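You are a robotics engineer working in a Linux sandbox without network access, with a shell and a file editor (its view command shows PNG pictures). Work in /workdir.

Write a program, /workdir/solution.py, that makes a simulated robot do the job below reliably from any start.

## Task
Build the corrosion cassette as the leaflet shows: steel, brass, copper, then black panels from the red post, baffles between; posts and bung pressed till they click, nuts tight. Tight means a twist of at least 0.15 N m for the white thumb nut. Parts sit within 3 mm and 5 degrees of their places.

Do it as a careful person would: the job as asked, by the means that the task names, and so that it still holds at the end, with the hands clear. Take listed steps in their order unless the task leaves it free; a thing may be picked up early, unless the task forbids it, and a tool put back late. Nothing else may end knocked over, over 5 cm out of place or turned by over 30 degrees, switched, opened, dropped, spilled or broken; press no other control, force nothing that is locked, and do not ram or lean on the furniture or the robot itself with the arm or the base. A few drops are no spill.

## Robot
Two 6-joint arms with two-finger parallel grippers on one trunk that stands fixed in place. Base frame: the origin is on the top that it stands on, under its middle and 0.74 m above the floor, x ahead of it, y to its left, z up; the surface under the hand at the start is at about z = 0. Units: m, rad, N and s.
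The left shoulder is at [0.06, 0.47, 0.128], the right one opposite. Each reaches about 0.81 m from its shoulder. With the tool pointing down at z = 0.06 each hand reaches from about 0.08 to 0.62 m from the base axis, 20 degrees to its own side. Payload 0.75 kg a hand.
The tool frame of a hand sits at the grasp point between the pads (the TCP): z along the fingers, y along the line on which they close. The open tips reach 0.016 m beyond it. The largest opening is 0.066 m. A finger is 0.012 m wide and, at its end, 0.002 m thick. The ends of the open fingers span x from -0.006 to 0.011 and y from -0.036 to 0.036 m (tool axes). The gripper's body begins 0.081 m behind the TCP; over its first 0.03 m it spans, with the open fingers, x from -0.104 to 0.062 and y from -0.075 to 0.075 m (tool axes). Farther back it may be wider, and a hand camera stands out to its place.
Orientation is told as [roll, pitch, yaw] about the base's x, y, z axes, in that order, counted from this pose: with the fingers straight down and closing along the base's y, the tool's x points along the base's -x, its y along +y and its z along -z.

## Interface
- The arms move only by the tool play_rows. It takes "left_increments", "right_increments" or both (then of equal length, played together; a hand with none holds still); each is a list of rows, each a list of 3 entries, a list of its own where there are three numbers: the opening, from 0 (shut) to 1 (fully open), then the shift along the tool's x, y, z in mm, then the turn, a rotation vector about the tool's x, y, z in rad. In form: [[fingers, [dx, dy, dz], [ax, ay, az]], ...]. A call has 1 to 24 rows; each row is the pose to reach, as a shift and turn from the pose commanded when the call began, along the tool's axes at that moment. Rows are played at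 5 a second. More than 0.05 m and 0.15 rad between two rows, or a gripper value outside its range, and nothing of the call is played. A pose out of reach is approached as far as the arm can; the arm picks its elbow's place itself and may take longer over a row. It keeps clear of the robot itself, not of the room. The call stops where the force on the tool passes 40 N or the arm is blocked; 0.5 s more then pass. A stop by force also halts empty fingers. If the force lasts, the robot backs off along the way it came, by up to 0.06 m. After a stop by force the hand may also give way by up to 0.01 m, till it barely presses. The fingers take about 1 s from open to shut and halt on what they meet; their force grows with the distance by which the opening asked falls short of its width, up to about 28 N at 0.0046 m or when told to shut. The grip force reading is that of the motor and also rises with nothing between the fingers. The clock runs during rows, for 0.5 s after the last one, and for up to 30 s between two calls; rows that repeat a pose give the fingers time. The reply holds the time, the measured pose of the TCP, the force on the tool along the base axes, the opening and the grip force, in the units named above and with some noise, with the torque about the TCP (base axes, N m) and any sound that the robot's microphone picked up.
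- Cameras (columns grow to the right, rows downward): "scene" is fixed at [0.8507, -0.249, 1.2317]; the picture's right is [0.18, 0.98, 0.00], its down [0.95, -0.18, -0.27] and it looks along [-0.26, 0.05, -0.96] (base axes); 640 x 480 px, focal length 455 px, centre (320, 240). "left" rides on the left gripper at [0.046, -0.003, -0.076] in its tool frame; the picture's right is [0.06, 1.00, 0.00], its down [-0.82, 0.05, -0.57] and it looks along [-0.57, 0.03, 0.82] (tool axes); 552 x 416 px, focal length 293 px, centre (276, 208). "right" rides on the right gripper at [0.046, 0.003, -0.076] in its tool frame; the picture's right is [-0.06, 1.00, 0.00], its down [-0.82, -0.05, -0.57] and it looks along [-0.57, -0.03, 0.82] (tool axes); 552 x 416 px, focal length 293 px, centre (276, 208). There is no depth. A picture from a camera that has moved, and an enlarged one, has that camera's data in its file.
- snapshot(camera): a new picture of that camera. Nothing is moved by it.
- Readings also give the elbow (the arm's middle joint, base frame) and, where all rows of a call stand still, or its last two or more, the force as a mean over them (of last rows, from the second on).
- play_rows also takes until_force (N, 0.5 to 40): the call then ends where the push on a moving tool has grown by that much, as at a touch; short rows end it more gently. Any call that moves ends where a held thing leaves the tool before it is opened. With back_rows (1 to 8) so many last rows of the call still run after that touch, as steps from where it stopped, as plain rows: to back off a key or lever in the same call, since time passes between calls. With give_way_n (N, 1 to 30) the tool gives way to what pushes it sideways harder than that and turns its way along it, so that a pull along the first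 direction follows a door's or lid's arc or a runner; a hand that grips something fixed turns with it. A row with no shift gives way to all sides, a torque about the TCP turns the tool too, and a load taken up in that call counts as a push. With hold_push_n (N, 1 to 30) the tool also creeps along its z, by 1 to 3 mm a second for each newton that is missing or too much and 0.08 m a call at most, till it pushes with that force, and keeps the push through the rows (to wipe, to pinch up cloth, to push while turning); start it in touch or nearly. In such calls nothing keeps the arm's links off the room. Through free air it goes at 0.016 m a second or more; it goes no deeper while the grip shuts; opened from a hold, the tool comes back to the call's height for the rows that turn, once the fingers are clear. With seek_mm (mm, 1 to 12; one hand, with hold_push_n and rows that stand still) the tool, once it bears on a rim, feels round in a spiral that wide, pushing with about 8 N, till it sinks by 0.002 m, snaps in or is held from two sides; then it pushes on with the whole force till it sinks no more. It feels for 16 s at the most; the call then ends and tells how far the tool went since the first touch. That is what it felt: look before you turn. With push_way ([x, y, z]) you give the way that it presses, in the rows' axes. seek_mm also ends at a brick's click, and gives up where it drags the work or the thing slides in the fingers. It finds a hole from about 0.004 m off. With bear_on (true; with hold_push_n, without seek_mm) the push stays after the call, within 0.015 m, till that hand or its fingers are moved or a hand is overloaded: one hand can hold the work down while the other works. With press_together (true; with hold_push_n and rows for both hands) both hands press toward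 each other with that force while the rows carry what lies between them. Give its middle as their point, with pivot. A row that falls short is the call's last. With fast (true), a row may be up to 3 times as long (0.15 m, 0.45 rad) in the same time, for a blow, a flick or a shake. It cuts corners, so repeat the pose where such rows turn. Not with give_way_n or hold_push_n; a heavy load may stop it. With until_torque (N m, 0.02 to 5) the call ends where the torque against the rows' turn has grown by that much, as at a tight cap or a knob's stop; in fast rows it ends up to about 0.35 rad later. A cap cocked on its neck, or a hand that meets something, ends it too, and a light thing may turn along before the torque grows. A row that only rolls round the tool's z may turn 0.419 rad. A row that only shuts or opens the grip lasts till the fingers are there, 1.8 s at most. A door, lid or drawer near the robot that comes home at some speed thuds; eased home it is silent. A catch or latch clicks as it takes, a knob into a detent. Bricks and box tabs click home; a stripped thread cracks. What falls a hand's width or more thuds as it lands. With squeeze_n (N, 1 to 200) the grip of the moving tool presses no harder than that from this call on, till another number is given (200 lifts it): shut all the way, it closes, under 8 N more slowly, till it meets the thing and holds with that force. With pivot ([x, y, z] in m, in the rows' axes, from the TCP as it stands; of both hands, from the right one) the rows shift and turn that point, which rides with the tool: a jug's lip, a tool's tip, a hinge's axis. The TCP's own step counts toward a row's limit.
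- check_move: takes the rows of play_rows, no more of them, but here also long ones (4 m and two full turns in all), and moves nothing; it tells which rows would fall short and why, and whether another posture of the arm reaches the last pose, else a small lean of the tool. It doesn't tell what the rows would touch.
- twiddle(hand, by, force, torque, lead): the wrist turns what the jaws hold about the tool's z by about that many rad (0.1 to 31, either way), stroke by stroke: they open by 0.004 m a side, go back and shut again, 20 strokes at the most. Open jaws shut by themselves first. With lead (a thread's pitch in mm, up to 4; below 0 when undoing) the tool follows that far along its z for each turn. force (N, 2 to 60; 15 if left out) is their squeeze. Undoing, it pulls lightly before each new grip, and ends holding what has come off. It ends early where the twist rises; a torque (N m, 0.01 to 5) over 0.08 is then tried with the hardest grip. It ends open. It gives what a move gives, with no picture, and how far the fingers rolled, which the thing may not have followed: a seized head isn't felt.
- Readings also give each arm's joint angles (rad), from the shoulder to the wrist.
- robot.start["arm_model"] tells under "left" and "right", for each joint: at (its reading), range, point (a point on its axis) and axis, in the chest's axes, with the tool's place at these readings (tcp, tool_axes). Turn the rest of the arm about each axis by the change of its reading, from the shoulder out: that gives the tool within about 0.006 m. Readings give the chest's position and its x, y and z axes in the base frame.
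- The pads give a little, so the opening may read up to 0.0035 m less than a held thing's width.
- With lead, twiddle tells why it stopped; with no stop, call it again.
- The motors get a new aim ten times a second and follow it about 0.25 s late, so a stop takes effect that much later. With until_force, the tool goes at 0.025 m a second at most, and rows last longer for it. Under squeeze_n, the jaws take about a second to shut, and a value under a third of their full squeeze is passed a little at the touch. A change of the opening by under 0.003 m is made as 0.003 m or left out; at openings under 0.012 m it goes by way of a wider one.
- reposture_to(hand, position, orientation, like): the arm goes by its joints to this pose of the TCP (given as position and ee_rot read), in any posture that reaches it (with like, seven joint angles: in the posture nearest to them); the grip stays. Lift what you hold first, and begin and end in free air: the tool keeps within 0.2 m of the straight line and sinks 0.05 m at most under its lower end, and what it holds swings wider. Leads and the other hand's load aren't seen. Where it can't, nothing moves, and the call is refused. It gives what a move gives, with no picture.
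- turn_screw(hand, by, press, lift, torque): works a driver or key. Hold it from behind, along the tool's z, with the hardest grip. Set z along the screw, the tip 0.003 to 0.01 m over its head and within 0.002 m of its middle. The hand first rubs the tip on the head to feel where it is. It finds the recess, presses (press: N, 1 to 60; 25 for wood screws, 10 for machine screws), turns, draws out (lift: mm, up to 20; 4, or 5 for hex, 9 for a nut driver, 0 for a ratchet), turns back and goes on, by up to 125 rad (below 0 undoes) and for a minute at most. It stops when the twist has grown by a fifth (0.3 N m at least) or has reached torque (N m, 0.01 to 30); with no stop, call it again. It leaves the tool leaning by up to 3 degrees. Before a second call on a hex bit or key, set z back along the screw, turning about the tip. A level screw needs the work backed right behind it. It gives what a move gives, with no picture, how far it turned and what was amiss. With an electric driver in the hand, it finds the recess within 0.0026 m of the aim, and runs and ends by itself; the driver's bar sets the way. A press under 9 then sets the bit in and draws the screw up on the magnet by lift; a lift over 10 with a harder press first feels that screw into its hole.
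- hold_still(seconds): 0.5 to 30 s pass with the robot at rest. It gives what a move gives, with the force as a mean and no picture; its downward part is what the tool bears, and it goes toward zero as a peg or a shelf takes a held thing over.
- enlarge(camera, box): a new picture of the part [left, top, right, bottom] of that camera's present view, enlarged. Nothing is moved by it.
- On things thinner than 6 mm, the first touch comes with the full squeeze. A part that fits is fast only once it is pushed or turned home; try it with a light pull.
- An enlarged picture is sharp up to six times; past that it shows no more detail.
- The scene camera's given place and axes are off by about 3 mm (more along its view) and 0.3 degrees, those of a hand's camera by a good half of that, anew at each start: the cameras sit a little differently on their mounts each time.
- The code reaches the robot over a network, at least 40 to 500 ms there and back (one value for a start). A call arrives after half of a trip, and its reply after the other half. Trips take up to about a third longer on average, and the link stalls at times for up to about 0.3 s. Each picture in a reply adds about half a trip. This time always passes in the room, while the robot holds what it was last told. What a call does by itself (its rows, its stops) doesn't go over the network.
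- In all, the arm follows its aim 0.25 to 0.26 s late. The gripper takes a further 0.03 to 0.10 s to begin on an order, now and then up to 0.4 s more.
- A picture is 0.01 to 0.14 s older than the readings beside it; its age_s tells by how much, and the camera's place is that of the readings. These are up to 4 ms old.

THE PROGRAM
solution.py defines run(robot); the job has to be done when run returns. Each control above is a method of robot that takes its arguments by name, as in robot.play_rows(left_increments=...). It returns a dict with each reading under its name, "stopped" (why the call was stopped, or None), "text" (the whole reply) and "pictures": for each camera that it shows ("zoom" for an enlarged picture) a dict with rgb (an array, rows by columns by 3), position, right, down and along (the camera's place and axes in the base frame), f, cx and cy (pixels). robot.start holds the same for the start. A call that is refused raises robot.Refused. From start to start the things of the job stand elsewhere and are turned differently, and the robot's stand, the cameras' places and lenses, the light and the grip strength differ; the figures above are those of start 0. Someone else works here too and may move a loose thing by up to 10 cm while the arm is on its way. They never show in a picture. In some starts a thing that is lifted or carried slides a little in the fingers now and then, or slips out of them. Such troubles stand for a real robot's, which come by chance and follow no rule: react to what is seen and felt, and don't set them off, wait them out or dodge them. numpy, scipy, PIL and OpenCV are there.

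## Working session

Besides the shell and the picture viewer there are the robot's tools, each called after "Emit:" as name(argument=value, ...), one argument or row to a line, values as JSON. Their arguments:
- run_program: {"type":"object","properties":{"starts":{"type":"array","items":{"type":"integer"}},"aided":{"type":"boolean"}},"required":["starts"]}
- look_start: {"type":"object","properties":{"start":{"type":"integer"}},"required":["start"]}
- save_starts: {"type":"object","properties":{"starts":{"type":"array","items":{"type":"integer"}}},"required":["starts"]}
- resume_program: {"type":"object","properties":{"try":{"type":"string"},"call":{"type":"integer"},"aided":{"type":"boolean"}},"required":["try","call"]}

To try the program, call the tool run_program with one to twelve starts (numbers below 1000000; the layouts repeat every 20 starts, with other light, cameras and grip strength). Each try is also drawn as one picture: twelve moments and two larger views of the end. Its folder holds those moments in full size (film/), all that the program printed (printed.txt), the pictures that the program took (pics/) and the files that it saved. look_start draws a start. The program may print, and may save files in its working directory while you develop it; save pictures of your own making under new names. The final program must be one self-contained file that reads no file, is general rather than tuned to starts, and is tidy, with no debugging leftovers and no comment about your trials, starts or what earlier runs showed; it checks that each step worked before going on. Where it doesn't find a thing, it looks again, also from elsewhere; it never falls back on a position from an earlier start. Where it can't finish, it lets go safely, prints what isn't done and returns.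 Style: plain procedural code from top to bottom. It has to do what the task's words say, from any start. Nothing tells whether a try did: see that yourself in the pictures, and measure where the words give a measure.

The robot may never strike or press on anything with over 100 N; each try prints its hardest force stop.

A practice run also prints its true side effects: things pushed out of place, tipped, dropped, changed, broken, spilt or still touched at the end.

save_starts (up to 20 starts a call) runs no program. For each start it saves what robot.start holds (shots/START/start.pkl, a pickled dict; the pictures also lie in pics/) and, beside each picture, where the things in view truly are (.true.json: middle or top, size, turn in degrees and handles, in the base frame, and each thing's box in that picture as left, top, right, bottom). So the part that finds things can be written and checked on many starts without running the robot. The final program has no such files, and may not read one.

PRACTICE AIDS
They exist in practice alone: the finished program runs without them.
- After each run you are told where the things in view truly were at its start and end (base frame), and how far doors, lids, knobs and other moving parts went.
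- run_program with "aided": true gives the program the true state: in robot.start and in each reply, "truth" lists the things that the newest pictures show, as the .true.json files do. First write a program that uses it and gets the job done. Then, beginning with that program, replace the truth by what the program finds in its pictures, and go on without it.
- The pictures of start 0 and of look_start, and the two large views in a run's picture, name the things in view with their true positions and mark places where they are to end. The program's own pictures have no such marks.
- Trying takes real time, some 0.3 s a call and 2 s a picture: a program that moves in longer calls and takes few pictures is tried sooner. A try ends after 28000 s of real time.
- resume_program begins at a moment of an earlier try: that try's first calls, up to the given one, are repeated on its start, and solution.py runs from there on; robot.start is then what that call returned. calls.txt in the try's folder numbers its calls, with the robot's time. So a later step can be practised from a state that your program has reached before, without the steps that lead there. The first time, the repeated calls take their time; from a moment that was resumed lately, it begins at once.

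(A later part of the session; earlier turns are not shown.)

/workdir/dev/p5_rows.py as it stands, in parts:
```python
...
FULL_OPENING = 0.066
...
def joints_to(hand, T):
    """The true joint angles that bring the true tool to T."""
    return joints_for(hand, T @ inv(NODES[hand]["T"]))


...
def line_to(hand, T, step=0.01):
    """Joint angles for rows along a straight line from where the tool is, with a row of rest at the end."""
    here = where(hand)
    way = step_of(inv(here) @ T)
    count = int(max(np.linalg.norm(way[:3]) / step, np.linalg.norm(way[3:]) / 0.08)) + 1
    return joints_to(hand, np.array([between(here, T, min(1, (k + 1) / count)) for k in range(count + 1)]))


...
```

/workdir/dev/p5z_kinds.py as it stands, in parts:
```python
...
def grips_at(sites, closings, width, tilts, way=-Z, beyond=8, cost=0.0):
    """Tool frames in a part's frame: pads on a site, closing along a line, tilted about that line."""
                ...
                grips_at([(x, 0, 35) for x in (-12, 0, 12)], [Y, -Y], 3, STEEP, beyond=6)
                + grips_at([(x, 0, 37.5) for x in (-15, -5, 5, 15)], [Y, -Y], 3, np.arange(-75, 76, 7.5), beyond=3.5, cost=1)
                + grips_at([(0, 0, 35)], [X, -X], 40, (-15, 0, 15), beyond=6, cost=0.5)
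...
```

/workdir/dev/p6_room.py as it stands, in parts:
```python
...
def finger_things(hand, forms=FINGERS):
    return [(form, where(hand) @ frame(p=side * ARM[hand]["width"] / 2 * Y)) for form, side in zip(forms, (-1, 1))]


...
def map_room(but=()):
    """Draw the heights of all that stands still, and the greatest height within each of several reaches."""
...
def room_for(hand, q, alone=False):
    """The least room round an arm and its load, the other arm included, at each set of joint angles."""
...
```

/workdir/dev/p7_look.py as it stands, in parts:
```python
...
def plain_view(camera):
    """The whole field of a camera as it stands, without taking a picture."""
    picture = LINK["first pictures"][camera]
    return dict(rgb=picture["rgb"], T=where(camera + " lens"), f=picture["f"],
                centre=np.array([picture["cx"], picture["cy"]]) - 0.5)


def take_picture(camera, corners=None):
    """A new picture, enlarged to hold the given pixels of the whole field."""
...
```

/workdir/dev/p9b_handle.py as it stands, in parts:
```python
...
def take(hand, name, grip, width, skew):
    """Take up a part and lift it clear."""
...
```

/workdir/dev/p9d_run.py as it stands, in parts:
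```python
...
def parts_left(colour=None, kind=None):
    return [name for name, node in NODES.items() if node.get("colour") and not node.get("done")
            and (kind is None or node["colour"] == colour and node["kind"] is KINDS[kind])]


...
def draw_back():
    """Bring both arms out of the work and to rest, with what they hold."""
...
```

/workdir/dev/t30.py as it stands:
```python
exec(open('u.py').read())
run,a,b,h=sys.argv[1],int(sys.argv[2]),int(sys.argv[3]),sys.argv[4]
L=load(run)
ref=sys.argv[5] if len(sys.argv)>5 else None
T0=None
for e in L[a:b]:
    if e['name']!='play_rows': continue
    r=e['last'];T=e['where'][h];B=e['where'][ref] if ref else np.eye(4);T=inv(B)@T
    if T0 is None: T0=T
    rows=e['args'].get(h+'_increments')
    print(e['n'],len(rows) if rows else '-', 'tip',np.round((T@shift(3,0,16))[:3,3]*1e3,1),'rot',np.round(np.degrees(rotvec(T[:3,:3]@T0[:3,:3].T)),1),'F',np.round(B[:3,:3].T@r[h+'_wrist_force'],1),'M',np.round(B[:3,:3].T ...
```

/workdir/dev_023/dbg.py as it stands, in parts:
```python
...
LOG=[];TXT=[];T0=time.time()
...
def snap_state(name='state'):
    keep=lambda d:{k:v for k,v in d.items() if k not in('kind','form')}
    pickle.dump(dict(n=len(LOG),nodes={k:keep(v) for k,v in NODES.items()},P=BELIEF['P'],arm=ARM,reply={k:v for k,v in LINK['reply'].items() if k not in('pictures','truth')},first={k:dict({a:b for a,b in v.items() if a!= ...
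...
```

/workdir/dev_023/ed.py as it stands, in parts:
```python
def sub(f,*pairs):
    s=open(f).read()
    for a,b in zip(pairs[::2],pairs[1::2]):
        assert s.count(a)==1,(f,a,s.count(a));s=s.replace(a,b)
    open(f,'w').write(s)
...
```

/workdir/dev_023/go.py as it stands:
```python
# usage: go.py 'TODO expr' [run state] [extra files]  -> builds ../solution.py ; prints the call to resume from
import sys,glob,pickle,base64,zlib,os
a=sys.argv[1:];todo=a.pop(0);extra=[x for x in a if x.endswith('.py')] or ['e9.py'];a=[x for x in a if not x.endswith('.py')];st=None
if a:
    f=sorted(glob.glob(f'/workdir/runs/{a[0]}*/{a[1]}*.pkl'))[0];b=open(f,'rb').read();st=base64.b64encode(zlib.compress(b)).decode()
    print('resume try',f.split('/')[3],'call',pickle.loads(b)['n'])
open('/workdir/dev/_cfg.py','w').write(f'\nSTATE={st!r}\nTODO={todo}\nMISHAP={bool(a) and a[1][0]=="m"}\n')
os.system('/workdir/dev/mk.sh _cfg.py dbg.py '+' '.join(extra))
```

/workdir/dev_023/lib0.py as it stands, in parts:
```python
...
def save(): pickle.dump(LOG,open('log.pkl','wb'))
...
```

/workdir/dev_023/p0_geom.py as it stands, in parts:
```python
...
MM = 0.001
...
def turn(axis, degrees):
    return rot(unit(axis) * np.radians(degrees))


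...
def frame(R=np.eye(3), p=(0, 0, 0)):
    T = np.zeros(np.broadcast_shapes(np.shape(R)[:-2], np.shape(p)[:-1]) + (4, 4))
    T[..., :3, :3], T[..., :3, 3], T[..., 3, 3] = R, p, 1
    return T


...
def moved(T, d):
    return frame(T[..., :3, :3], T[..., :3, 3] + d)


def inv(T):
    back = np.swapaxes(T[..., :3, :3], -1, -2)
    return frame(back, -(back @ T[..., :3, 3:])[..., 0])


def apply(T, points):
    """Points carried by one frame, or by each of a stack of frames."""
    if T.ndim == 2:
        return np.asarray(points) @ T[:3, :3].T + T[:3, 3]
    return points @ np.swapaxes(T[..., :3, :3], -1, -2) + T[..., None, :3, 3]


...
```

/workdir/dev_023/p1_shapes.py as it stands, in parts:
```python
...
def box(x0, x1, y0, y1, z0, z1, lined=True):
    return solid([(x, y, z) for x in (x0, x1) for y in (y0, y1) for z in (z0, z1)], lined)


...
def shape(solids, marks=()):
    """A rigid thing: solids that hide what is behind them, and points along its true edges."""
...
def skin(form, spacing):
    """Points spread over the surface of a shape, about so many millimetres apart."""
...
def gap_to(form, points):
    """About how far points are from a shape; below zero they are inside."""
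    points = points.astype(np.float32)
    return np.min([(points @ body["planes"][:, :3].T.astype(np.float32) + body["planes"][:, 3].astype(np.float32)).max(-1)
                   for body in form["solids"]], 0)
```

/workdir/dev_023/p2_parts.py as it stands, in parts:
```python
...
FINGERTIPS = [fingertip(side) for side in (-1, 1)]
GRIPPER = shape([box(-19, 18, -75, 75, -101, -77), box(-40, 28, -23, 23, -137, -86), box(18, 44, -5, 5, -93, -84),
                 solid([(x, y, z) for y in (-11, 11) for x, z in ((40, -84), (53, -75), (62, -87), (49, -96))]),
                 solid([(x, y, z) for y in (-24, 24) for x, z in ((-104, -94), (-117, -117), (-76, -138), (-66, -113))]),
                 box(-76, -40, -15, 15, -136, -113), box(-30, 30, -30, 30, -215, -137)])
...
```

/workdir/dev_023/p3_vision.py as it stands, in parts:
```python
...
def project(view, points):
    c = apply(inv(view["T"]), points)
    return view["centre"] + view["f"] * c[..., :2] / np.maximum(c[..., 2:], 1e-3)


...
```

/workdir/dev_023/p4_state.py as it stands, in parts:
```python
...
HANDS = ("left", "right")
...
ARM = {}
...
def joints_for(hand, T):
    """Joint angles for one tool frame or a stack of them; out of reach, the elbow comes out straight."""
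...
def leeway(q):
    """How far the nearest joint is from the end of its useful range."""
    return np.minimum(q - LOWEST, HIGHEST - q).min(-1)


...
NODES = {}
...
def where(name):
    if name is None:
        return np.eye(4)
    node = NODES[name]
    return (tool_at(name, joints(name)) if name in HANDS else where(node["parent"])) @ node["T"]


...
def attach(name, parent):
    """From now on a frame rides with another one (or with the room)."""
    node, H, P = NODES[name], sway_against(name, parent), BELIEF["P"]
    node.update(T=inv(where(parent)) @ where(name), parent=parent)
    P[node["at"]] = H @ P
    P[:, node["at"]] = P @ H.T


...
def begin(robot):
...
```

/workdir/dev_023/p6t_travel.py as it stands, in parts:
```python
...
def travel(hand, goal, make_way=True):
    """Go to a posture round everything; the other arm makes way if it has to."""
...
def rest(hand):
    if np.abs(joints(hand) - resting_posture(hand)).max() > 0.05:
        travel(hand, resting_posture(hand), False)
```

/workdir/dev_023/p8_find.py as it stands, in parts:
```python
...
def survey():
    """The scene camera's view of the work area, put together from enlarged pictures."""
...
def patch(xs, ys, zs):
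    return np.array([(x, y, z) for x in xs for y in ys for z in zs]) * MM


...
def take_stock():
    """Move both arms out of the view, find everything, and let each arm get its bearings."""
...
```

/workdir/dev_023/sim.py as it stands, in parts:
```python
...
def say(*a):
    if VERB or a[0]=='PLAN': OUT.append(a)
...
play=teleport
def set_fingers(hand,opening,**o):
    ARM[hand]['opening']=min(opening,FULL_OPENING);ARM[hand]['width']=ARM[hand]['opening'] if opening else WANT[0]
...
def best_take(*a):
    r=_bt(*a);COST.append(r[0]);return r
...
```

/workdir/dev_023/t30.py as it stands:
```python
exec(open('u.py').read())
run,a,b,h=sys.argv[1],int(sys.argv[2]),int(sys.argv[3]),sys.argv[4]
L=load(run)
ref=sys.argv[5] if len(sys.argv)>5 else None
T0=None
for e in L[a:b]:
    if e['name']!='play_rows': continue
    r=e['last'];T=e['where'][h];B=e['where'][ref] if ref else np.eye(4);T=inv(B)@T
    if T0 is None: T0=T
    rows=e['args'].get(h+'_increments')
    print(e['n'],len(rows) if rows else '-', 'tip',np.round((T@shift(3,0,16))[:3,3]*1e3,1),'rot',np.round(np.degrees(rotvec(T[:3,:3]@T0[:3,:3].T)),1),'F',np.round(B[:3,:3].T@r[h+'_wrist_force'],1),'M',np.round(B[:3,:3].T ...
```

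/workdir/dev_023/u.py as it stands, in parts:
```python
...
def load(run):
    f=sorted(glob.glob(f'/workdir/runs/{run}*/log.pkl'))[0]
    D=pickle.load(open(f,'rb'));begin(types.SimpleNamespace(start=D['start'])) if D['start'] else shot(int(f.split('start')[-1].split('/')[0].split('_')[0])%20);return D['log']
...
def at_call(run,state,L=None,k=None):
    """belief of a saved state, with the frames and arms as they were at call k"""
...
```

View /workdir/runs/024_start148/film.png

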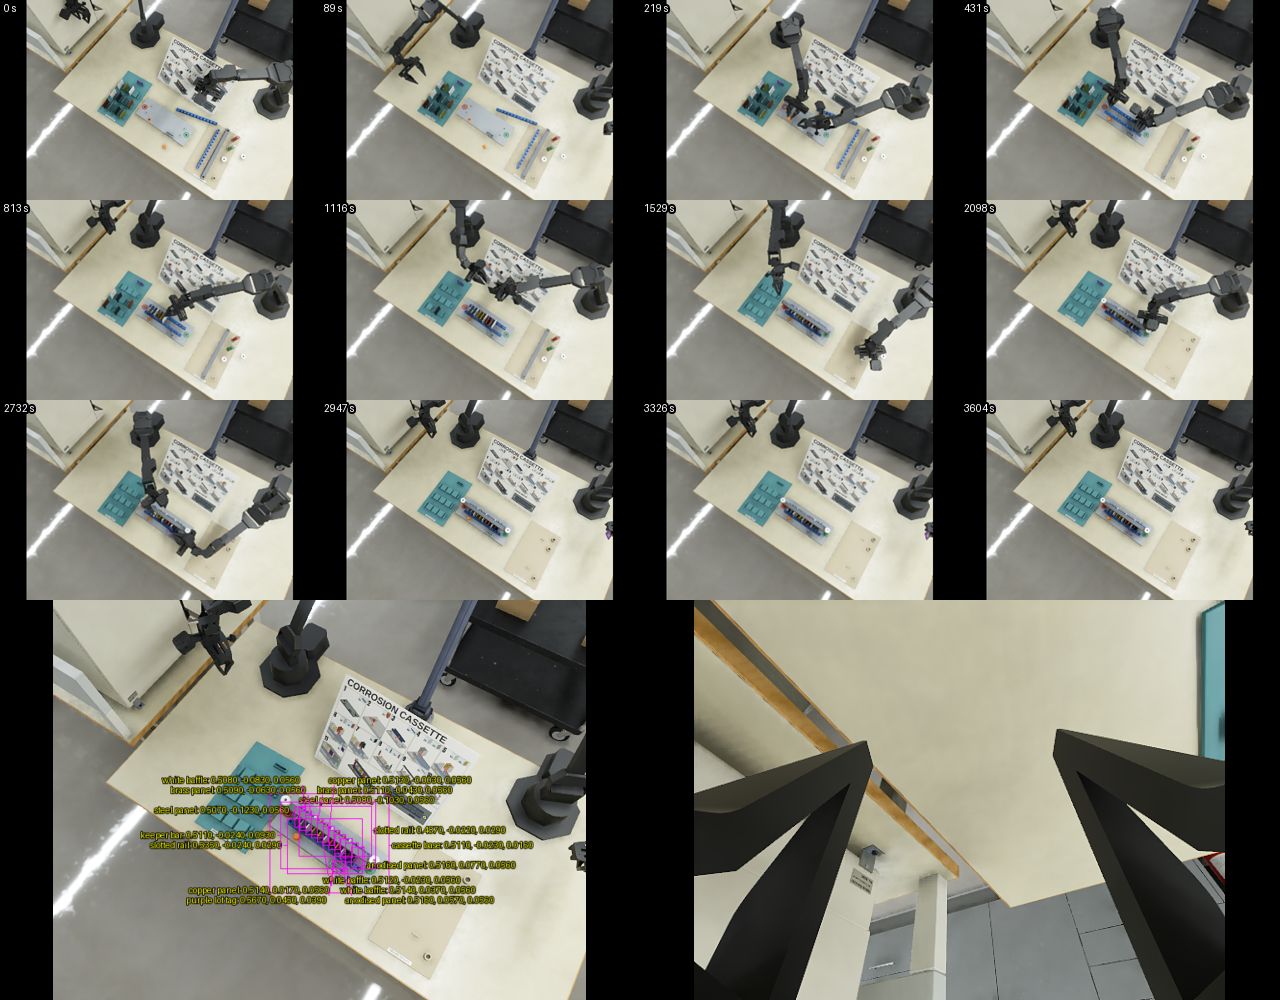

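View /workdir/pics/a.png

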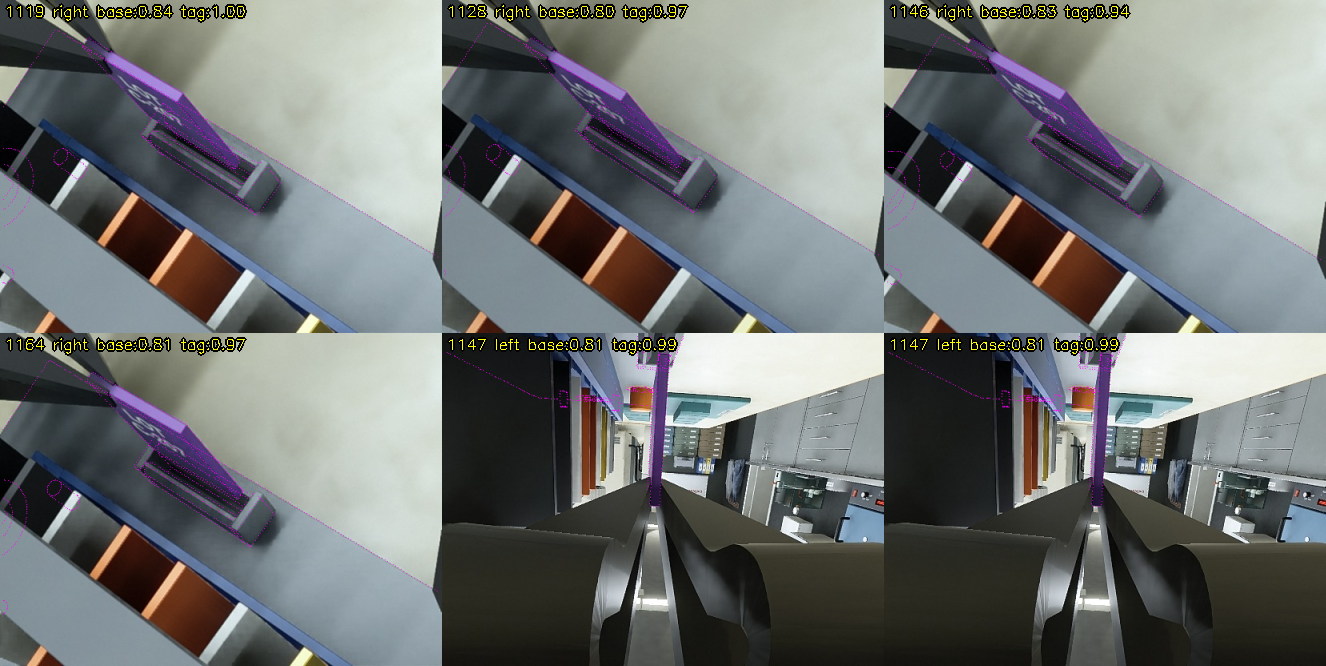

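```bash
cd /workdir/dev; cat > t37.py <<'EOF'
exec(open('u.py').read())
run,state,h=sys.argv[1:4];L=load(run)
for k in map(int,sys.argv[4:]):
    at_call(run,state,L,k)
    T=where(h);B=where('base');out=[]
    solids=[(f'G{j}',shape([s]),T) for j,s in enumerate(GRIPPER['solids'])]+[(f'F{j}',f,t) for j,(f,t) in enumerate(finger_things(h))]
    for lab,f,t in solids:
        P=apply(t,skin(f,3));best=(P[:,2].min(),'table',P[P[:,2].argmin()])
        for n,v in NODES.items():
            if v.get('known') and v['parent'] not in HANDS:
                g=gap_to(v['form'],apply(inv(where(n)),P))
                if g.min()<best[0]: best=(g.min(),n,P[g.argmin()])
        out.append((round(best[0]*1e3,1),lab,best[1],np.round(apply(inv(T),best[2])*1e3).tolist(),np.round(apply(inv(B),best[2])*1e3).tolist()))
    e=L[k];print(k,'tool in base',np.round(apply(inv(B),T[:3,3])*1e3),np.round(B[:3,:3].T@T[:3,0],2),'F',e['last'][h+'_wrist_force'],'M',e['last'][h+'_wrist_torque'])
    for o in sorted(out)[:3]: print('    ',o)
EOF
python3 t37.py 024_start148 b19_1091 left 1127 1145 1451 1639 1658 1762 1904; python3 t30.py 024_start148 1895 1912 left base
```

```text
1127 tool in base [ 98. -54.  78.] [ 0.3   0.01 -0.95] F [-2.6, 5.5, 8.7] M [0.12, 0.15, -0.29]
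     (np.float32(4.7), 'G0', 'nut 2', [-16.0, -53.0, -77.0], [166.0, -1.0, 116.0])
     (np.float32(11.6), 'F0', 'panel 10', [-2.0, -18.0, -16.0], [113.0, -37.0, 85.0])
     (np.float32(20.8), 'G1', 'keeper', [-4.0, -23.0, -88.0], [180.0, -31.0, 108.0])
1145 tool in base [ 97. -54.  84.] [ 0.29  0.01 -0.96] F [-4.7, 10.1, 12.2] M [0.47, 0.15, 0.1]
     (np.float32(4.3), 'G0', 'nut 2', [-16.0, -53.0, -77.0], [166.0, -0.0, 122.0])
     (np.float32(10.9), 'F0', 'panel 10', [-2.0, -18.0, -16.0], [112.0, -36.0, 91.0])
     (np.float32(20.1), 'G1', 'keeper', [-8.0, -23.0, -88.0], [179.0, -30.0, 117.0])
1451 tool in base [ 90. -53.  89.] [ 0.3   0.03 -0.95] F [-8.1, 3.6, 0.0] M [0.06, -0.02, 0.01]
     (np.float32(1.1), 'G0', 'nut 2', [-4.0, -53.0, -77.0], [163.0, -1.0, 118.0])
     (np.float32(9.2), 'F0', 'panel 10', [4.0, -19.0, -20.0], [110.0, -34.0, 92.0])
     (np.float32(20.6), 'G1', 'keeper', [20.0, -23.0, -88.0], [180.0, -31.0, 98.0])
1639 tool in base [ 89. -52.  93.] [ 0.25  0.02 -0.97] F [-8.4, 3.4, 1.7] M [0.04, -0.03, 0.12]
     (np.float32(1.1), 'G0', 'nut 2', [-4.0, -50.0, -77.0], [163.0, -2.0, 118.0])
     (np.float32(8.7), 'F0', 'panel 10', [16.0, -18.0, -17.0], [110.0, -34.0, 82.0])
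     (np.float32(18.7), 'G1', 'keeper', [14.0, -23.0, -88.0], [178.0, -29.0, 103.0])
1658 tool in base [ 91. -53.  93.] [ 0.24  0.03 -0.97] F [-7.9, 3.4, 1.6] M [0.11, -0.02, -0.06]
     (np.float32(2.4), 'G0', 'nut 2', [-7.0, -53.0, -77.0], [164.0, -0.0, 120.0])
     (np.float32(9.9), 'F0', 'panel 10', [4.0, -19.0, -20.0], [111.0, -34.0, 95.0])
     (np.float32(19.7), 'G1', 'keeper', [10.0, -23.0, -88.0], [179.0, -30.0, 105.0])
1762 tool in base [ 89. -55.  93.] [ 0.24  0.04 -0.97] F [-8.6, 3.8, 1.0] M [0.14, -0.05, 0.17]
     (np.float32(0.4), 'G0', 'nut 2', [-4.0, -53.0, -77.0], [162.0, -2.0, 118.0])
     (np.float32(9.8), 'F0', 'panel 10', [13.0, -19.0, -20.0], [111.0, -35.0, 86.0])
     (np.float32(20.3), 'G1', 'keeper', [28.0, -23.0, -86.0], [179.0, -30.0, 88.0])
1904 tool in base [ 96. -52.  64.] [ 0.27 -0.02 -0.96] F [16.1, -6.2, -6.3] M [-0.04, -0.06, -0.13]
     (np.float32(5.6), 'G0', 'nut 2', [-19.0, -50.0, -79.0], [167.0, -2.0, 102.0])
     (np.float32(8.7), 'F0', 'panel 10', [-16.0, -18.0, -19.0], [110.0, -34.0, 84.0])
     (np.float32(14.5), 'G3', 'base', [55.0, -7.0, -77.0], [185.0, -46.0, 32.0])
1896 2 tip [ 80.5 -51.3  69.7] rot [0. 0. 0.] F [-0.1 -3.2 -1.5] M [-0.1  -0.14  0.18] w 0.0017 cmd [-0.2 -4.6  5.7]  
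1897 2 tip [ 82.6 -52.7  66.6] rot [ 0.2 -0.1  0.6] F [-0.3 -2.9  3.1] M [ 0.05  0.13 -0.32] w 0.0017 cmd [16.3  3.3 -2.7]  
1898 2 tip [ 81.  -51.4  67.1] rot [0.3 0.1 0.4] F [3.4 7.4 2.7] M [-0.09 -0.23  0.2 ] w 0.0017 cmd [-5.6 -4.5  5.2]  
1899 2 tip [ 81.5 -51.3  66.6] rot [ 0.3 -0.1  0.3] F [1.9 8.4 2.8] M [-0.04  0.06  0.24] w 0.0017 cmd [ 2.1  3.4 -5.1]  
1900 2 tip [ 81.3 -51.5  67.5] rot [0.4 0.2 0.4] F [ 3.5 11.7  3.3] M [-0.1  -0.22  0.15] w 0.0017 cmd [-2.1 -1.5  2.5]  
1901 2 tip [ 81.5 -51.2  66.1] rot [ 0.2 -0.3  0.2] F [ -4.7 -11.4  -5.5] M [0.01 0.06 0.19] w 0.0017 cmd [-9.3 -0.3 -2.6]  
1902 4 tip [ 81.8 -52.6  55.6] rot [-0.6  0.3  0.3] F [1.6 7.3 5.8] M [-0.05 -0.03 -0.1 ] w 0.0017 cmd [27.9 -0.1  7.2]  
1903 3 tip [ 81.6 -52.5  55.8] rot [-0.5 -0.4  0.1] F [ -5.5 -16.4  -6.3] M [-0.06  0.04 -0.13] w 0.0017 cmd [-19.4  -2.2  -1.6]  
1907 3 tip [ 77.5 -49.3  55.9] rot [ 0.2 -0.4 -0.2] F [ -5.5 -13.8  -6.9] M [-0.04  0.03  0.26] w 0.0096 cmd [0 0 0]  
1908 6 tip [122.9 -47.8  58.8] rot [-0.3 -1.  -0.7] F [ -5.1 -18.3  -8.5] M [-0.02 -0.01  0.39] w 0.0096 cmd [  5.8  -0.1 -46. ]  
```

```bash
cd /workdir/dev; cat > t38.py <<'EOF'
exec(open('u.py').read())
run,h,a,b=sys.argv[1],sys.argv[2],int(sys.argv[3]),int(sys.argv[4]);L=load(run);q0=None
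for e in L[a:b]:
    if e['name']!='play_rows' or h+'_increments' not in e['args']: continue
    q=e['arm'][h]['q'];q0=q if q0 is None else q0
    nxt=L[e['n']+1]['arm'][h]
    T=inv(e['where']['base'])@e['where'][h]
    print(e['n'],len(e['args'][h+'_increments']),'p',np.round(T[:3,3]*1e3,1),'dq',np.round((q-q0)*1e3),'lag',np.round((joints_for(h,nxt['aim'])-q)*1e3),'lead',np.round(nxt['lead'],1),'F',np.round(e['where']['base'][:3,:3].T@e['last'][h+'_wrist_force']),'M',np.round(e['where']['base'][:3,:3].T@e['last'][h+'_wrist_torque'],1))
print(np.round(nxt['lag']*1e3,1))
EOF
python3 t38.py 024_start148 left 1108 1150;python3 t38.py 024_start148 left 1440 1456; python3 t38.py 024_start148 left 1895 1905
```

```text
1109 15 p [ 97.4 -54.2  99.8] dq [0. 0. 0. 0. 0. 0.] lag [ -1.  -9. -11.  -6.  -0.  -0.] lead [ 1.  1. -1. -1.  1.  1.] F [3. 4. 4.] M [-0.  -0.1 -0.1]
1113 3 p [ 97.4 -53.5  84. ] dq [ -8.  -4.  45.  -6. -47.  18.] lag [ -6. -40.   2.  -9.  -8.   4.] lead [-1. -0.  1. -1. -1.  1.] F [ -2. -15.  -4.] M [ 0.1  0.  -0.4]
1114 2 p [ 97.5 -53.7  83.8] dq [ -8.  -4.  47.  -6. -49.  18.] lag [ -7. -23.   1.  -8.  -7.   4.] lead [-1.  1.  1. -0. -1.  1.] F [ 1. -6.  1.] M [ 0.1  0.1 -0.4]
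1115 2 p [ 98.6 -54.3  81.4] dq [ -6.  -4.  54. -10. -55.  13.] lag [-9. -9. -5. -2. -2.  9.] lead [-1.  0. -1.  1.  1.  1.] F [3. 3. 6.] M [ 0.2 -0.2 -0. ]
1116 2 p [ 98.6 -54.3  81.5] dq [ -6.  -4.  53. -10. -55.  14.] lag [-10. -24. -16.   0.   6.   9.] lead [-1.  0. -1.  1.  1.  1.] F [ 2.  0. -1.] M [0.1 0.1 0.1]
1117 2 p [ 98.  -53.3  82.6] dq [ -7.  -4.  49.  -3. -49.  25.] lag [-10. -23. -12.  -5.   2.   0.] lead [-1.  1. -0. -1. -1. -1.] F [4. 9. 0.] M [-0.1  0.   0.3]
1118 2 p [ 98.1 -53.6  82.4] dq [ -7.  -4.  50.  -8. -50.  22.] lag [-11.  -8.  -8.  -5.  -4.  -3.] lead [-1.   1.  -0.3 -1.  -1.  -1. ] F [6. 5. 5.] M [-0.   0.  -0.2]
1121 2 p [ 97.9 -53.8  82.1] dq [ -7.  -3.  49.  -7. -50.  16.] lag [-13. -25.   0.   3.  -9.   4.] lead [-1. -1.  1.  1. -1.  1.] F [ 2. -8.  2.] M [ 0.2  0.1 -0.4]
1122 2 p [ 98.4 -54.1  81.8] dq [ -7.  -7.  54.  -1. -57.  16.] lag [-13. -37.  -4.  -2.  -3.   9.] lead [-1.  1. -1. -1.  1.  1.] F [ -2. -13.  -4.] M [ 0.1 -0.  -0. ]
1123 2 p [ 98.1 -54.4  82.5] dq [ -7.  -7.  54.  -7. -58.  29.] lag [-14.  -5. -15.  -1.   4.  -4.] lead [-1.  1. -1.  1.  1. -1.] F [ 8. 11.  5.] M [0. 0. 0.]
1124 2 p [ 98.1 -53.7  81.5] dq [ -7.  -4.  52.  -6. -52.  13.] lag [-15.  -8. -12.   4.  -0.   7.] lead [-1.  0. -0.  1. -1.  1.] F [ 7. 13.  6.] M [ 0.1 -0.1  0.2]
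1125 2 p [ 98.2 -53.9  81.4] dq [ -7.  -3.  50.  -3. -52.  12.] lag [-16. -24.  -6.   1.  -7.  14.] lead [-1. -1.  1.  1. -1.  1.] F [ 3. -4.  3.] M [ 0.3 -0.  -0.4]
1126 2 p [ 98.3 -54.2  81.6] dq [ -7.  -5.  52.  -3. -55.  15.] lag [-17. -38.  -3.   2.  -4.  11.] lead [-1.  1.  1. -1. -1.  1.] F [ -1. -16.  -3.] M [ 0.3  0.2 -0.4]
1127 6 p [ 98.4 -54.9  76.8] dq [ -6.   6.  53. -17. -56.  33.] lag [-19.  -2.  -3.   4.  -5.  13.] lead [-1.   1.   0.9 -1.  -1.   1. ] F [5. 3. 9.] M [ 0.2 -0.1 -0.3]
1130 3 p [ 98.  -53.6  78.8] dq [ -7.   2.  49.  -3. -50.  33.] lag [-10. -49. -10.  -6.  -0. -15.] lead [-1. -1.  1.  1. -1. -1.] F [ -3. -14.  -9.] M [-0.1  0.2 -0.2]
1131 2 p [ 99.  -53.8  78. ] dq [ -7.  -8.  62.   2. -65.  28.] lag [-18. -42. -11.   2.   0. -11.] lead [-1. -1. -1.  1.  1. -1.] F [ -3. -18.  -7.] M [ 0.2  0.3 -0.5]
1132 2 p [ 98.9 -53.5  78.4] dq [ -8.  -9.  62.   5. -64.  27.] lag [-20. -43. -20.  -1.   7. -11.] lead [-1. -1. -1. -1.  1. -1.] F [ 2. -0. -8.] M [-0.1  0.2  0.2]
1133 2 p [ 98.9 -53.5  79.7] dq [ -8. -10.  57.  13. -62.  27.] lag [-21. -42. -16. -14.   6. -13.] lead [-1. -1. -1. -1.  0. -1.] F [ 1. -6. -9.] M [-0.1  0.4  0. ]
1134 2 p [ 98.9 -53.7  80.2] dq [ -8. -10.  55.  16. -62.  27.] lag [-22. -42. -14. -19.   3. -15.] lead [-1. -0. -1. -1. -1. -1.] F [ 3. -3. -8.] M [-0.3  0.3 -0.1]
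1135 2 p [ 98.  -54.3  82.3] dq [ -8. -11.  54.   7. -62.  26.] lag [-22. -26. -12. -12.  -1. -16.] lead [-1.  0. -0. -1. -1. -1.] F [ 8.  7. -3.] M [-0.2 -0.1 -0. ]
1136 2 p [ 98.  -54.3  82.8] dq [ -8. -11.  54.   4. -61.  26.] lag [-22. -26.  -6. -11.  -1. -17.] lead [-1.  0. -0. -1. -1. -1.] F [ 4. -4. -1.] M [-0.2  0.  -0.3]
1139 2 p [ 98.  -54.1  82.7] dq [ -8.  -8.  54.  -6. -57.  17.] lag [-23.  -9.  -1.  -6.  -1.  -3.] lead [-1.  1.  0.  1. -1.  1.] F [6. 4. 5.] M [-0.  -0.2 -0. ]
1140 2 p [ 98.  -54.3  82.5] dq [ -8.  -7.  54.  -7. -57.  15.] lag [-24.  -9.  -5.   1.  -3.   5.] lead [-1.  1.  1.  1. -1.  1.] F [8. 1. 5.] M [ 0.2  0.1 -0.6]
1141 2 p [ 97.9 -54.   82.1] dq [ -8.  -7.  55.  -7. -57.  11.] lag [-25.  -9.  -1.   2.  -3.  10.] lead [-1.  1. -1.  1. -1.  1.] F [7. 8. 7.] M [ 0.1 -0.2  0.1]
1142 2 p [ 97.8 -54.1  82.2] dq [ -8.  -6.  51.  -3. -55.  11.] lag [-25. -10.  -8.  -1.  -5.  11.] lead [-1.  0.  1.  1. -1.  1.] F [11. 18.  6.] M [ 0.1 -0.   0.2]
1143 2 p [ 97.7 -54.   82.3] dq [ -8.  -6.  51.  -3. -55.  11.] lag [-26. -25.   2.  -0.  -6.  12.] lead [-1.  0.  1.  1. -1.  1.] F [ 2. -6.  2.] M [ 0.1 -0.2 -0.2]
1144 2 p [ 97.7 -53.9  82.3] dq [ -8.  -6.  51.  -3. -55.  12.] lag [-26. -25.   1.   1.  -6.  11.] lead [-1.  1.  1. -1. -1.  1.] F [ 3. -7.  2.] M [ 0.1 -0.2 -0.3]
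1145 6 p [ 97.5 -54.4  83.1] dq [ -7.  -5.  56. -21. -54.  23.] lag [-28.   5.  -3.   5. -10.  20.] lead [-1.  1.  1. -1. -1.  1.] F [10.  5. 12.] M [ 0.2 -0.5  0.1]
1148 3 p [ 96.3 -52.2  86.6] dq [-10. -11.  54. -12. -48.  14.] lag [-17. -49. -13.  -2.   2. -10.] lead [-1.  1. -1.  1. -1. -1.] F [ 1. -4. -8.] M [-0.1  0.1  0.2]
1149 2 p [ 96.1 -52.3  86.6] dq [-11. -10.  45.   2. -47.  10.] lag [-23.  -7. -10.   2. -11.  -2.] lead [-1.  1.  1.  1. -1. -0.] F [14. 20.  8.] M [ 0.  -0.1  0.3]
[  0.   -2.7  -2.2 -11.7  -5.2  -5.8   1.8   6.9   5.2   3.4   3.2   3.1 -19.2   0.7   0.4   2.8  -0.6   1.2]
1440 2 p [ 90.6 -53.1  88. ] dq [0. 0. 0. 0. 0. 0.] lag [19. 12.  9. 26. -7. 81.] lead [ 1. -1.  1.  1. -1.  1.] F [ 5. 14. 20.] M [ 0.9 -1.4  0.6]
1441 2 p [ 91.6 -54.2  88.9] dq [ -1. -12.  14.   7. -18.  22.] lag [ 21. -12.  -5.  21.   2.  61.] lead [ 1.  1.  1. -1.  1.  1.] F [ -7. -14.   8.] M [ 0.9 -0.6 -0.2]
1442 2 p [ 91.  -53.6  88.7] dq [ 1. -4.  8. -9. -5. 14.] lag [20. 17.  1. 23.  1. 70.] lead [ 1.  1.  1. -1.  1.  1.] F [ 2.  6. 20.] M [ 0.8 -1.6  0.3]
1445 2 p [ 91.5 -53.4  87.7] dq [ 1.  0.  2. -5.  0.  3.] lag [21. 21.  0. 36. -3. 82.] lead [ 1.  1.  1.  1. -1.  1.] F [ 2. 12. 22.] M [ 1.1 -1.5  0.5]
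1446 2 p [ 91.5 -53.3  87.6] dq [ 1.  0.  1.  0. -0.  1.] lag [ 22.  23.   0.  33. -12.  87.] lead [ 1.  1.  1.  1. -1.  1.] F [ 5. 14. 23.] M [ 1.1 -1.3  0.4]
1447 2 p [ 91.6 -53.4  87.5] dq [ 1.  1. -4.  9.  1.  1.] lag [ 23.  23.   4.  26. -13.  90.] lead [ 1.  1.  1. -1. -1.  1.] F [ 7. 21. 25.] M [ 0.9 -1.4  1. ]
1448 2 p [ 91.5 -53.4  87.5] dq [ 1.  1. -5.  9.  1.  1.] lag [ 24.  24.   4.  13. -14.  92.] lead [ 1.  1.  1. -1. -1.  1.] F [ 9. 20. 25.] M [ 0.8 -1.6  0.7]
1449 2 p [ 91.4 -53.5  87.6] dq [ 1.  3. -8.  8.  4.  1.] lag [ 25.  24.   7.  14. -17.  94.] lead [ 1.  1.  1. -1. -1.  1.] F [10. 25. 25.] M [ 0.8 -1.6  0.9]
1450 2 p [ 91.3 -53.5  87.6] dq [ 1.  3. -8.  8.  3.  1.] lag [ 26.  25.   6.  14. -17.  96.] lead [ 1.  1.  1. -1. -1.  1.] F [11. 23. 26.] M [ 0.8 -1.7  0.8]
1451 8 p [ 91.1 -53.6  88.4] dq [ 2.  5. -8. -5.  7.  0.] lag [ 16.   5. -18.  27.  -8.  49.] lead [0. 0. 0. 0. 0. 0.] F [ 3.  8. -0.] M [-0.  -0.1  0. ]
1454 4 p [ 91.  -54.2  90.9] dq [  2.   5. -18.   5.  10. -27.] lag [ 16. -25. -15.  30.  -4.  49.] lead [ 1. -1.  1. -1. -1.  1.] F [-2. -4. -8.] M [-0.1  0.   0.4]
1455 3 p [ 94.3 -54.6  87.9] dq [ 7. -1.  7. -9.  2. 22.] lag [ 19. -14. -11.  20. -12.  55.] lead [ 0.  1.  1.  1. -1.  1.] F [ -7. -19.  -1.] M [ 0.3 -0.3 -0.3]
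[  0.   -2.7  -2.2  -0.9  -1.4 -27.3   4.3   7.7   5.1   6.5   4.2   9.1  14.7  28.1  -8.4  25.7  -7.9  44.6]
1896 2 p [ 95.1 -51.4  76.8] dq [0. 0. 0. 0. 0. 0.] lag [  6. -19. -12.   7.  -4.   6.] lead [ 1. -0.  1. -1. -1. -1.] F [-0. -3. -1.] M [-0.1 -0.1  0.2]
1897 2 p [ 97.3 -52.6  73.6] dq [ 3.  1.  9. -3. -7.  4.] lag [ 13.  -1. -10.   9.  -6.   1.] lead [-1. -0. -1. -1.  1. -1.] F [-0. -3.  3.] M [ 0.1  0.1 -0.3]
1898 2 p [ 95.7 -51.3  74.2] dq [ 0.  1.  9. -7. -5.  6.] lag [  5.  -1. -21.  11.   2.  -2.] lead [ 1.  0. -1. -0.  1. -1.] F [3. 7. 3.] M [-0.1 -0.2  0.2]
1899 2 p [ 96.1 -51.3  73.7] dq [ 1.  1.  9. -5. -5.  5.] lag [ 15.  -1. -21.  16.   1.  -2.] lead [ 0.  0. -1. -1.  1. -1.] F [2. 8. 3.] M [-0.   0.1  0.2]
1900 2 p [ 96.  -51.5  74.5] dq [ 1.  1.  9. -8. -3.  5.] lag [ 10.  -2. -20.  12.   0.  -3.] lead [ 0. -1. -1.  1.  1. -1.] F [ 3. 12.  3.] M [-0.1 -0.2  0.2]
1901 2 p [ 96.2 -51.2  73.2] dq [ 1.  1.  7.  0. -4.  4.] lag [ 10. -21. -19.  19.   1.  -4.] lead [ 0.  1. -1. -1.  0.  1.] F [ -5. -11.  -5.] M [0.  0.1 0.2]
1902 4 p [ 96.6 -52.4  62.5] dq [  3.  24.   8. -20.  -7.  46.] lag [  8.   9. -21.  16.  -2.  -8.] lead [-1. -1. -1.  1.  1. -1.] F [2. 7. 6.] M [-0.  -0.  -0.1]
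1903 3 p [ 96.3 -52.4  62.9] dq [ 2. 24. -2. -3. -7. 30.] lag [  3. -25. -12.  12.   2. -10.] lead [-1. -1. -1.  1.  1. -1.] F [ -5. -16.  -6.] M [-0.1  0.  -0.1]
[  0.   -2.4  -2.5   6.1   2.6 -45.3   5.1   8.    5.    7.8   4.4  10.7   8.6  18.7   0.3  12.3  -4.   16.1]
```

```bash
cd /workdir/dev; python3 - <<'EOF'
exec(open('ed.py').read())
sub('p2_parts.py','GRIPPER = shape([box(-19, 18, -75, 75, -101, -77),','GRIPPER = shape([box(-20, 18, -75, 75, -101, -77), box(-20, -6, -75, 75, -77, -71),')
sub('p5z_kinds.py','grips_at([(x, 0, 37.5) for x in (-15, -5, 5, 15)], [Y, -Y], 3, np.arange(-75, 76, 7.5), beyond=3.5, cost=1)','grips_at([(x, 0, 38) for x in (-16.5, -5.5, 5.5, 16.5)], [Y, -Y], 3, np.linspace(-86, 86, 24), beyond=3.5, cost=1)')
EOF
sed -n '/^GRIPPER/,/^LINKS/p' p2_parts.py; python3 sim.py 0,8,9,13,19,15 tag; python3 t33.py 8 | head -8
cat > x6.py <<'EOF'


# ---- data run: drop parts and keep the pictures
def drop_test(name,high):
    node=NODES[name];kind=node['kind'];map_room([name])
    plan=dict(left={h:kind['costs'] for h in HANDS})
    cost,hand,*how=best_take(name,plan,True);map_room()
    if not np.isfinite(cost): return say('cannot',name)
    before=where(name);take(hand,name,*how)
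    if not ARM[hand]['holds']: return say('not taken',name)
    r=np.random.default_rng(len(LOG)+int(1e4*abs(before[0,3])))
    T=where(hand)
    if high:
        for _ in range(200):
            p=r.uniform([.36,-.3,.14],[.55,.3,.22]);G=frame(turn(Z,r.uniform(-90,90))@T[:3,:3],p);q=joints_to(hand,G)
            if leeway(q)>.2 and room_for(hand,q[None])[0]>.02 and p[0]>.42-.5*(abs(p[1])>.25): break
        travel(hand,q)
    else:
        play(hand,line_to(hand,moved(T@frame(turn(Y,r.uniform(-15,15))),r.uniform(-3,3,3)*MM)))
    last=where(name);ARM[hand]['holds']=None;set_fingers(hand,node['width']+4*MM);attach(name,None);node['known']=False
    set_fingers(hand,FULL_OPENING*.6);play(hand,line_to(hand,moved(where(hand),.05*Z)));n1=len(LOG);take_picture(hand)
    rest(hand);view=survey();n2=len(LOG);take_picture('scene',project(plain_view('scene'),last[:3,3]+patch((-90,90),(-90,90),[0])*[1,1,0]-last[2,3]*Z))
    k=len(DROPS);snap_state(f'd{k}_{len(LOG)}');keep_view(f'v{k}',view,name=name,last=last,before=before,high=high,hand=hand,n1=n1,n2=n2);DROPS.append(name);say('DROPPED',name,high)
def keep_view(f,view,**more):
    pickle.dump(dict(more,rgb=cv2.imencode('.jpg',view['rgb'][:,:,::-1],[1,95])[1],f=view['f'],centre=view['centre'],creep=view['creep']),open(f+'.pkl','wb'))
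DROPS=[]
def run(robot):
    try:
        begin(robot);take_stock();keep_view('first',survey());snap_state('first_state')
        odd=int(abs(robot.start['left_position'][0])*1e4)%2
        panels=[parts_left(c,'panel')[-1] for c in ('steel','white','black','brass','copper')]
        todo=[('tag',odd),(panels[0],1),(panels[1],1-odd),('red post',0),('keeper',0),(panels[2],odd),(panels[3],0),('rail 2',0),(panels[4],1),(parts_left('steel','panel')[0],0),('green post',1)]
        for name,high in todo:
            try: drop_test(name,high)
            except (Trouble,robot.Refused) as e:
                say('TROUBLE',e);print(name,e)
                try: draw_back()
                except Trouble: break
    except Exception: print(traceback.format_exc()[-900:])
    finally: save()
EOF
python3 go.py None x6.py
```

```text
GRIPPER = shape([box(-20, 18, -75, 75, -101, -77), box(-20, -6, -75, 75, -77, -71), box(-40, 28, -23, 23, -137, -86), box(18, 44, -5, 5, -93, -84),
                 solid([(x, y, z) for y in (-11, 11) for x, z in ((40, -84), (53, -75), (62, -87), (49, -96))]),
                 solid([(x, y, z) for y in (-24, 24) for x, z in ((-104, -94), (-117, -117), (-76, -138), (-66, -113))]),
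                 box(-76, -40, -15, 15, -136, -113), box(-30, 30, -30, 30, -215, -137)])
LINKS = [shape([box(-28, 28, -35, 35, -25, length + 25)]) for length in (306, 300)]
L0 tag[14]R30L36>34b.5  11 s
L8 tag[14]R0L53>86  2 s
L9 tag[10]R45L32>26b.6  2 s
L13 tag[10]R45L28>26b.6  1 s
L19 tag[10]R45L49>26b.6  1 s
L15 tag[6]R41>41  1 s
L 8 goal [0.56 0.05 0.03] tag [ 0.39 -0.28  0.01]
left put finite 2 pick finite 0 reach 83
   0.6 253 [21.  0. 50.] [-0.55  0.   -0.83] [ 0. -1.  0.] 0.6 [ 18. -32. -77.] 5.8 [inf 4.6] 45 inf inf
   -0.5 246 [29.  0. 42.] [-1.    0.   -0.07] [ 0. -1.  0.] -1.4 [ 50.   6. -77.] 0.9 [0.3 0.2] 35 7.5 inf
   -0.9 247 [28.  0. 43.] [-0.98  0.   -0.2 ] [ 0. -1.  0.] -2.8 [-20. -42. -74.] 0.5 [0.3 0.1] 45 8.7 inf
   -1.7 156 [ 0.  0. 49.] [-0.66  0.   -0.75] [ 0. -1.  0.] -5.7 [ 18. -67. -78.] 4.7 [inf 2.5] 45 inf inf
   -1.7 252 [22.  0. 49.] [-0.66  0.   -0.75] [ 0. -1.  0.] -5.7 [ 18. -67. -78.] 2.1 [3.8 1.6] 45 inf inf
   -1.8 251 [24.  0. 49.] [-0.75  0.   -0.66] [ 0. -1.  0.] -6.2 [ 18. -50. -81.] 1.1 [1.7 0.7] 45 inf inf
```

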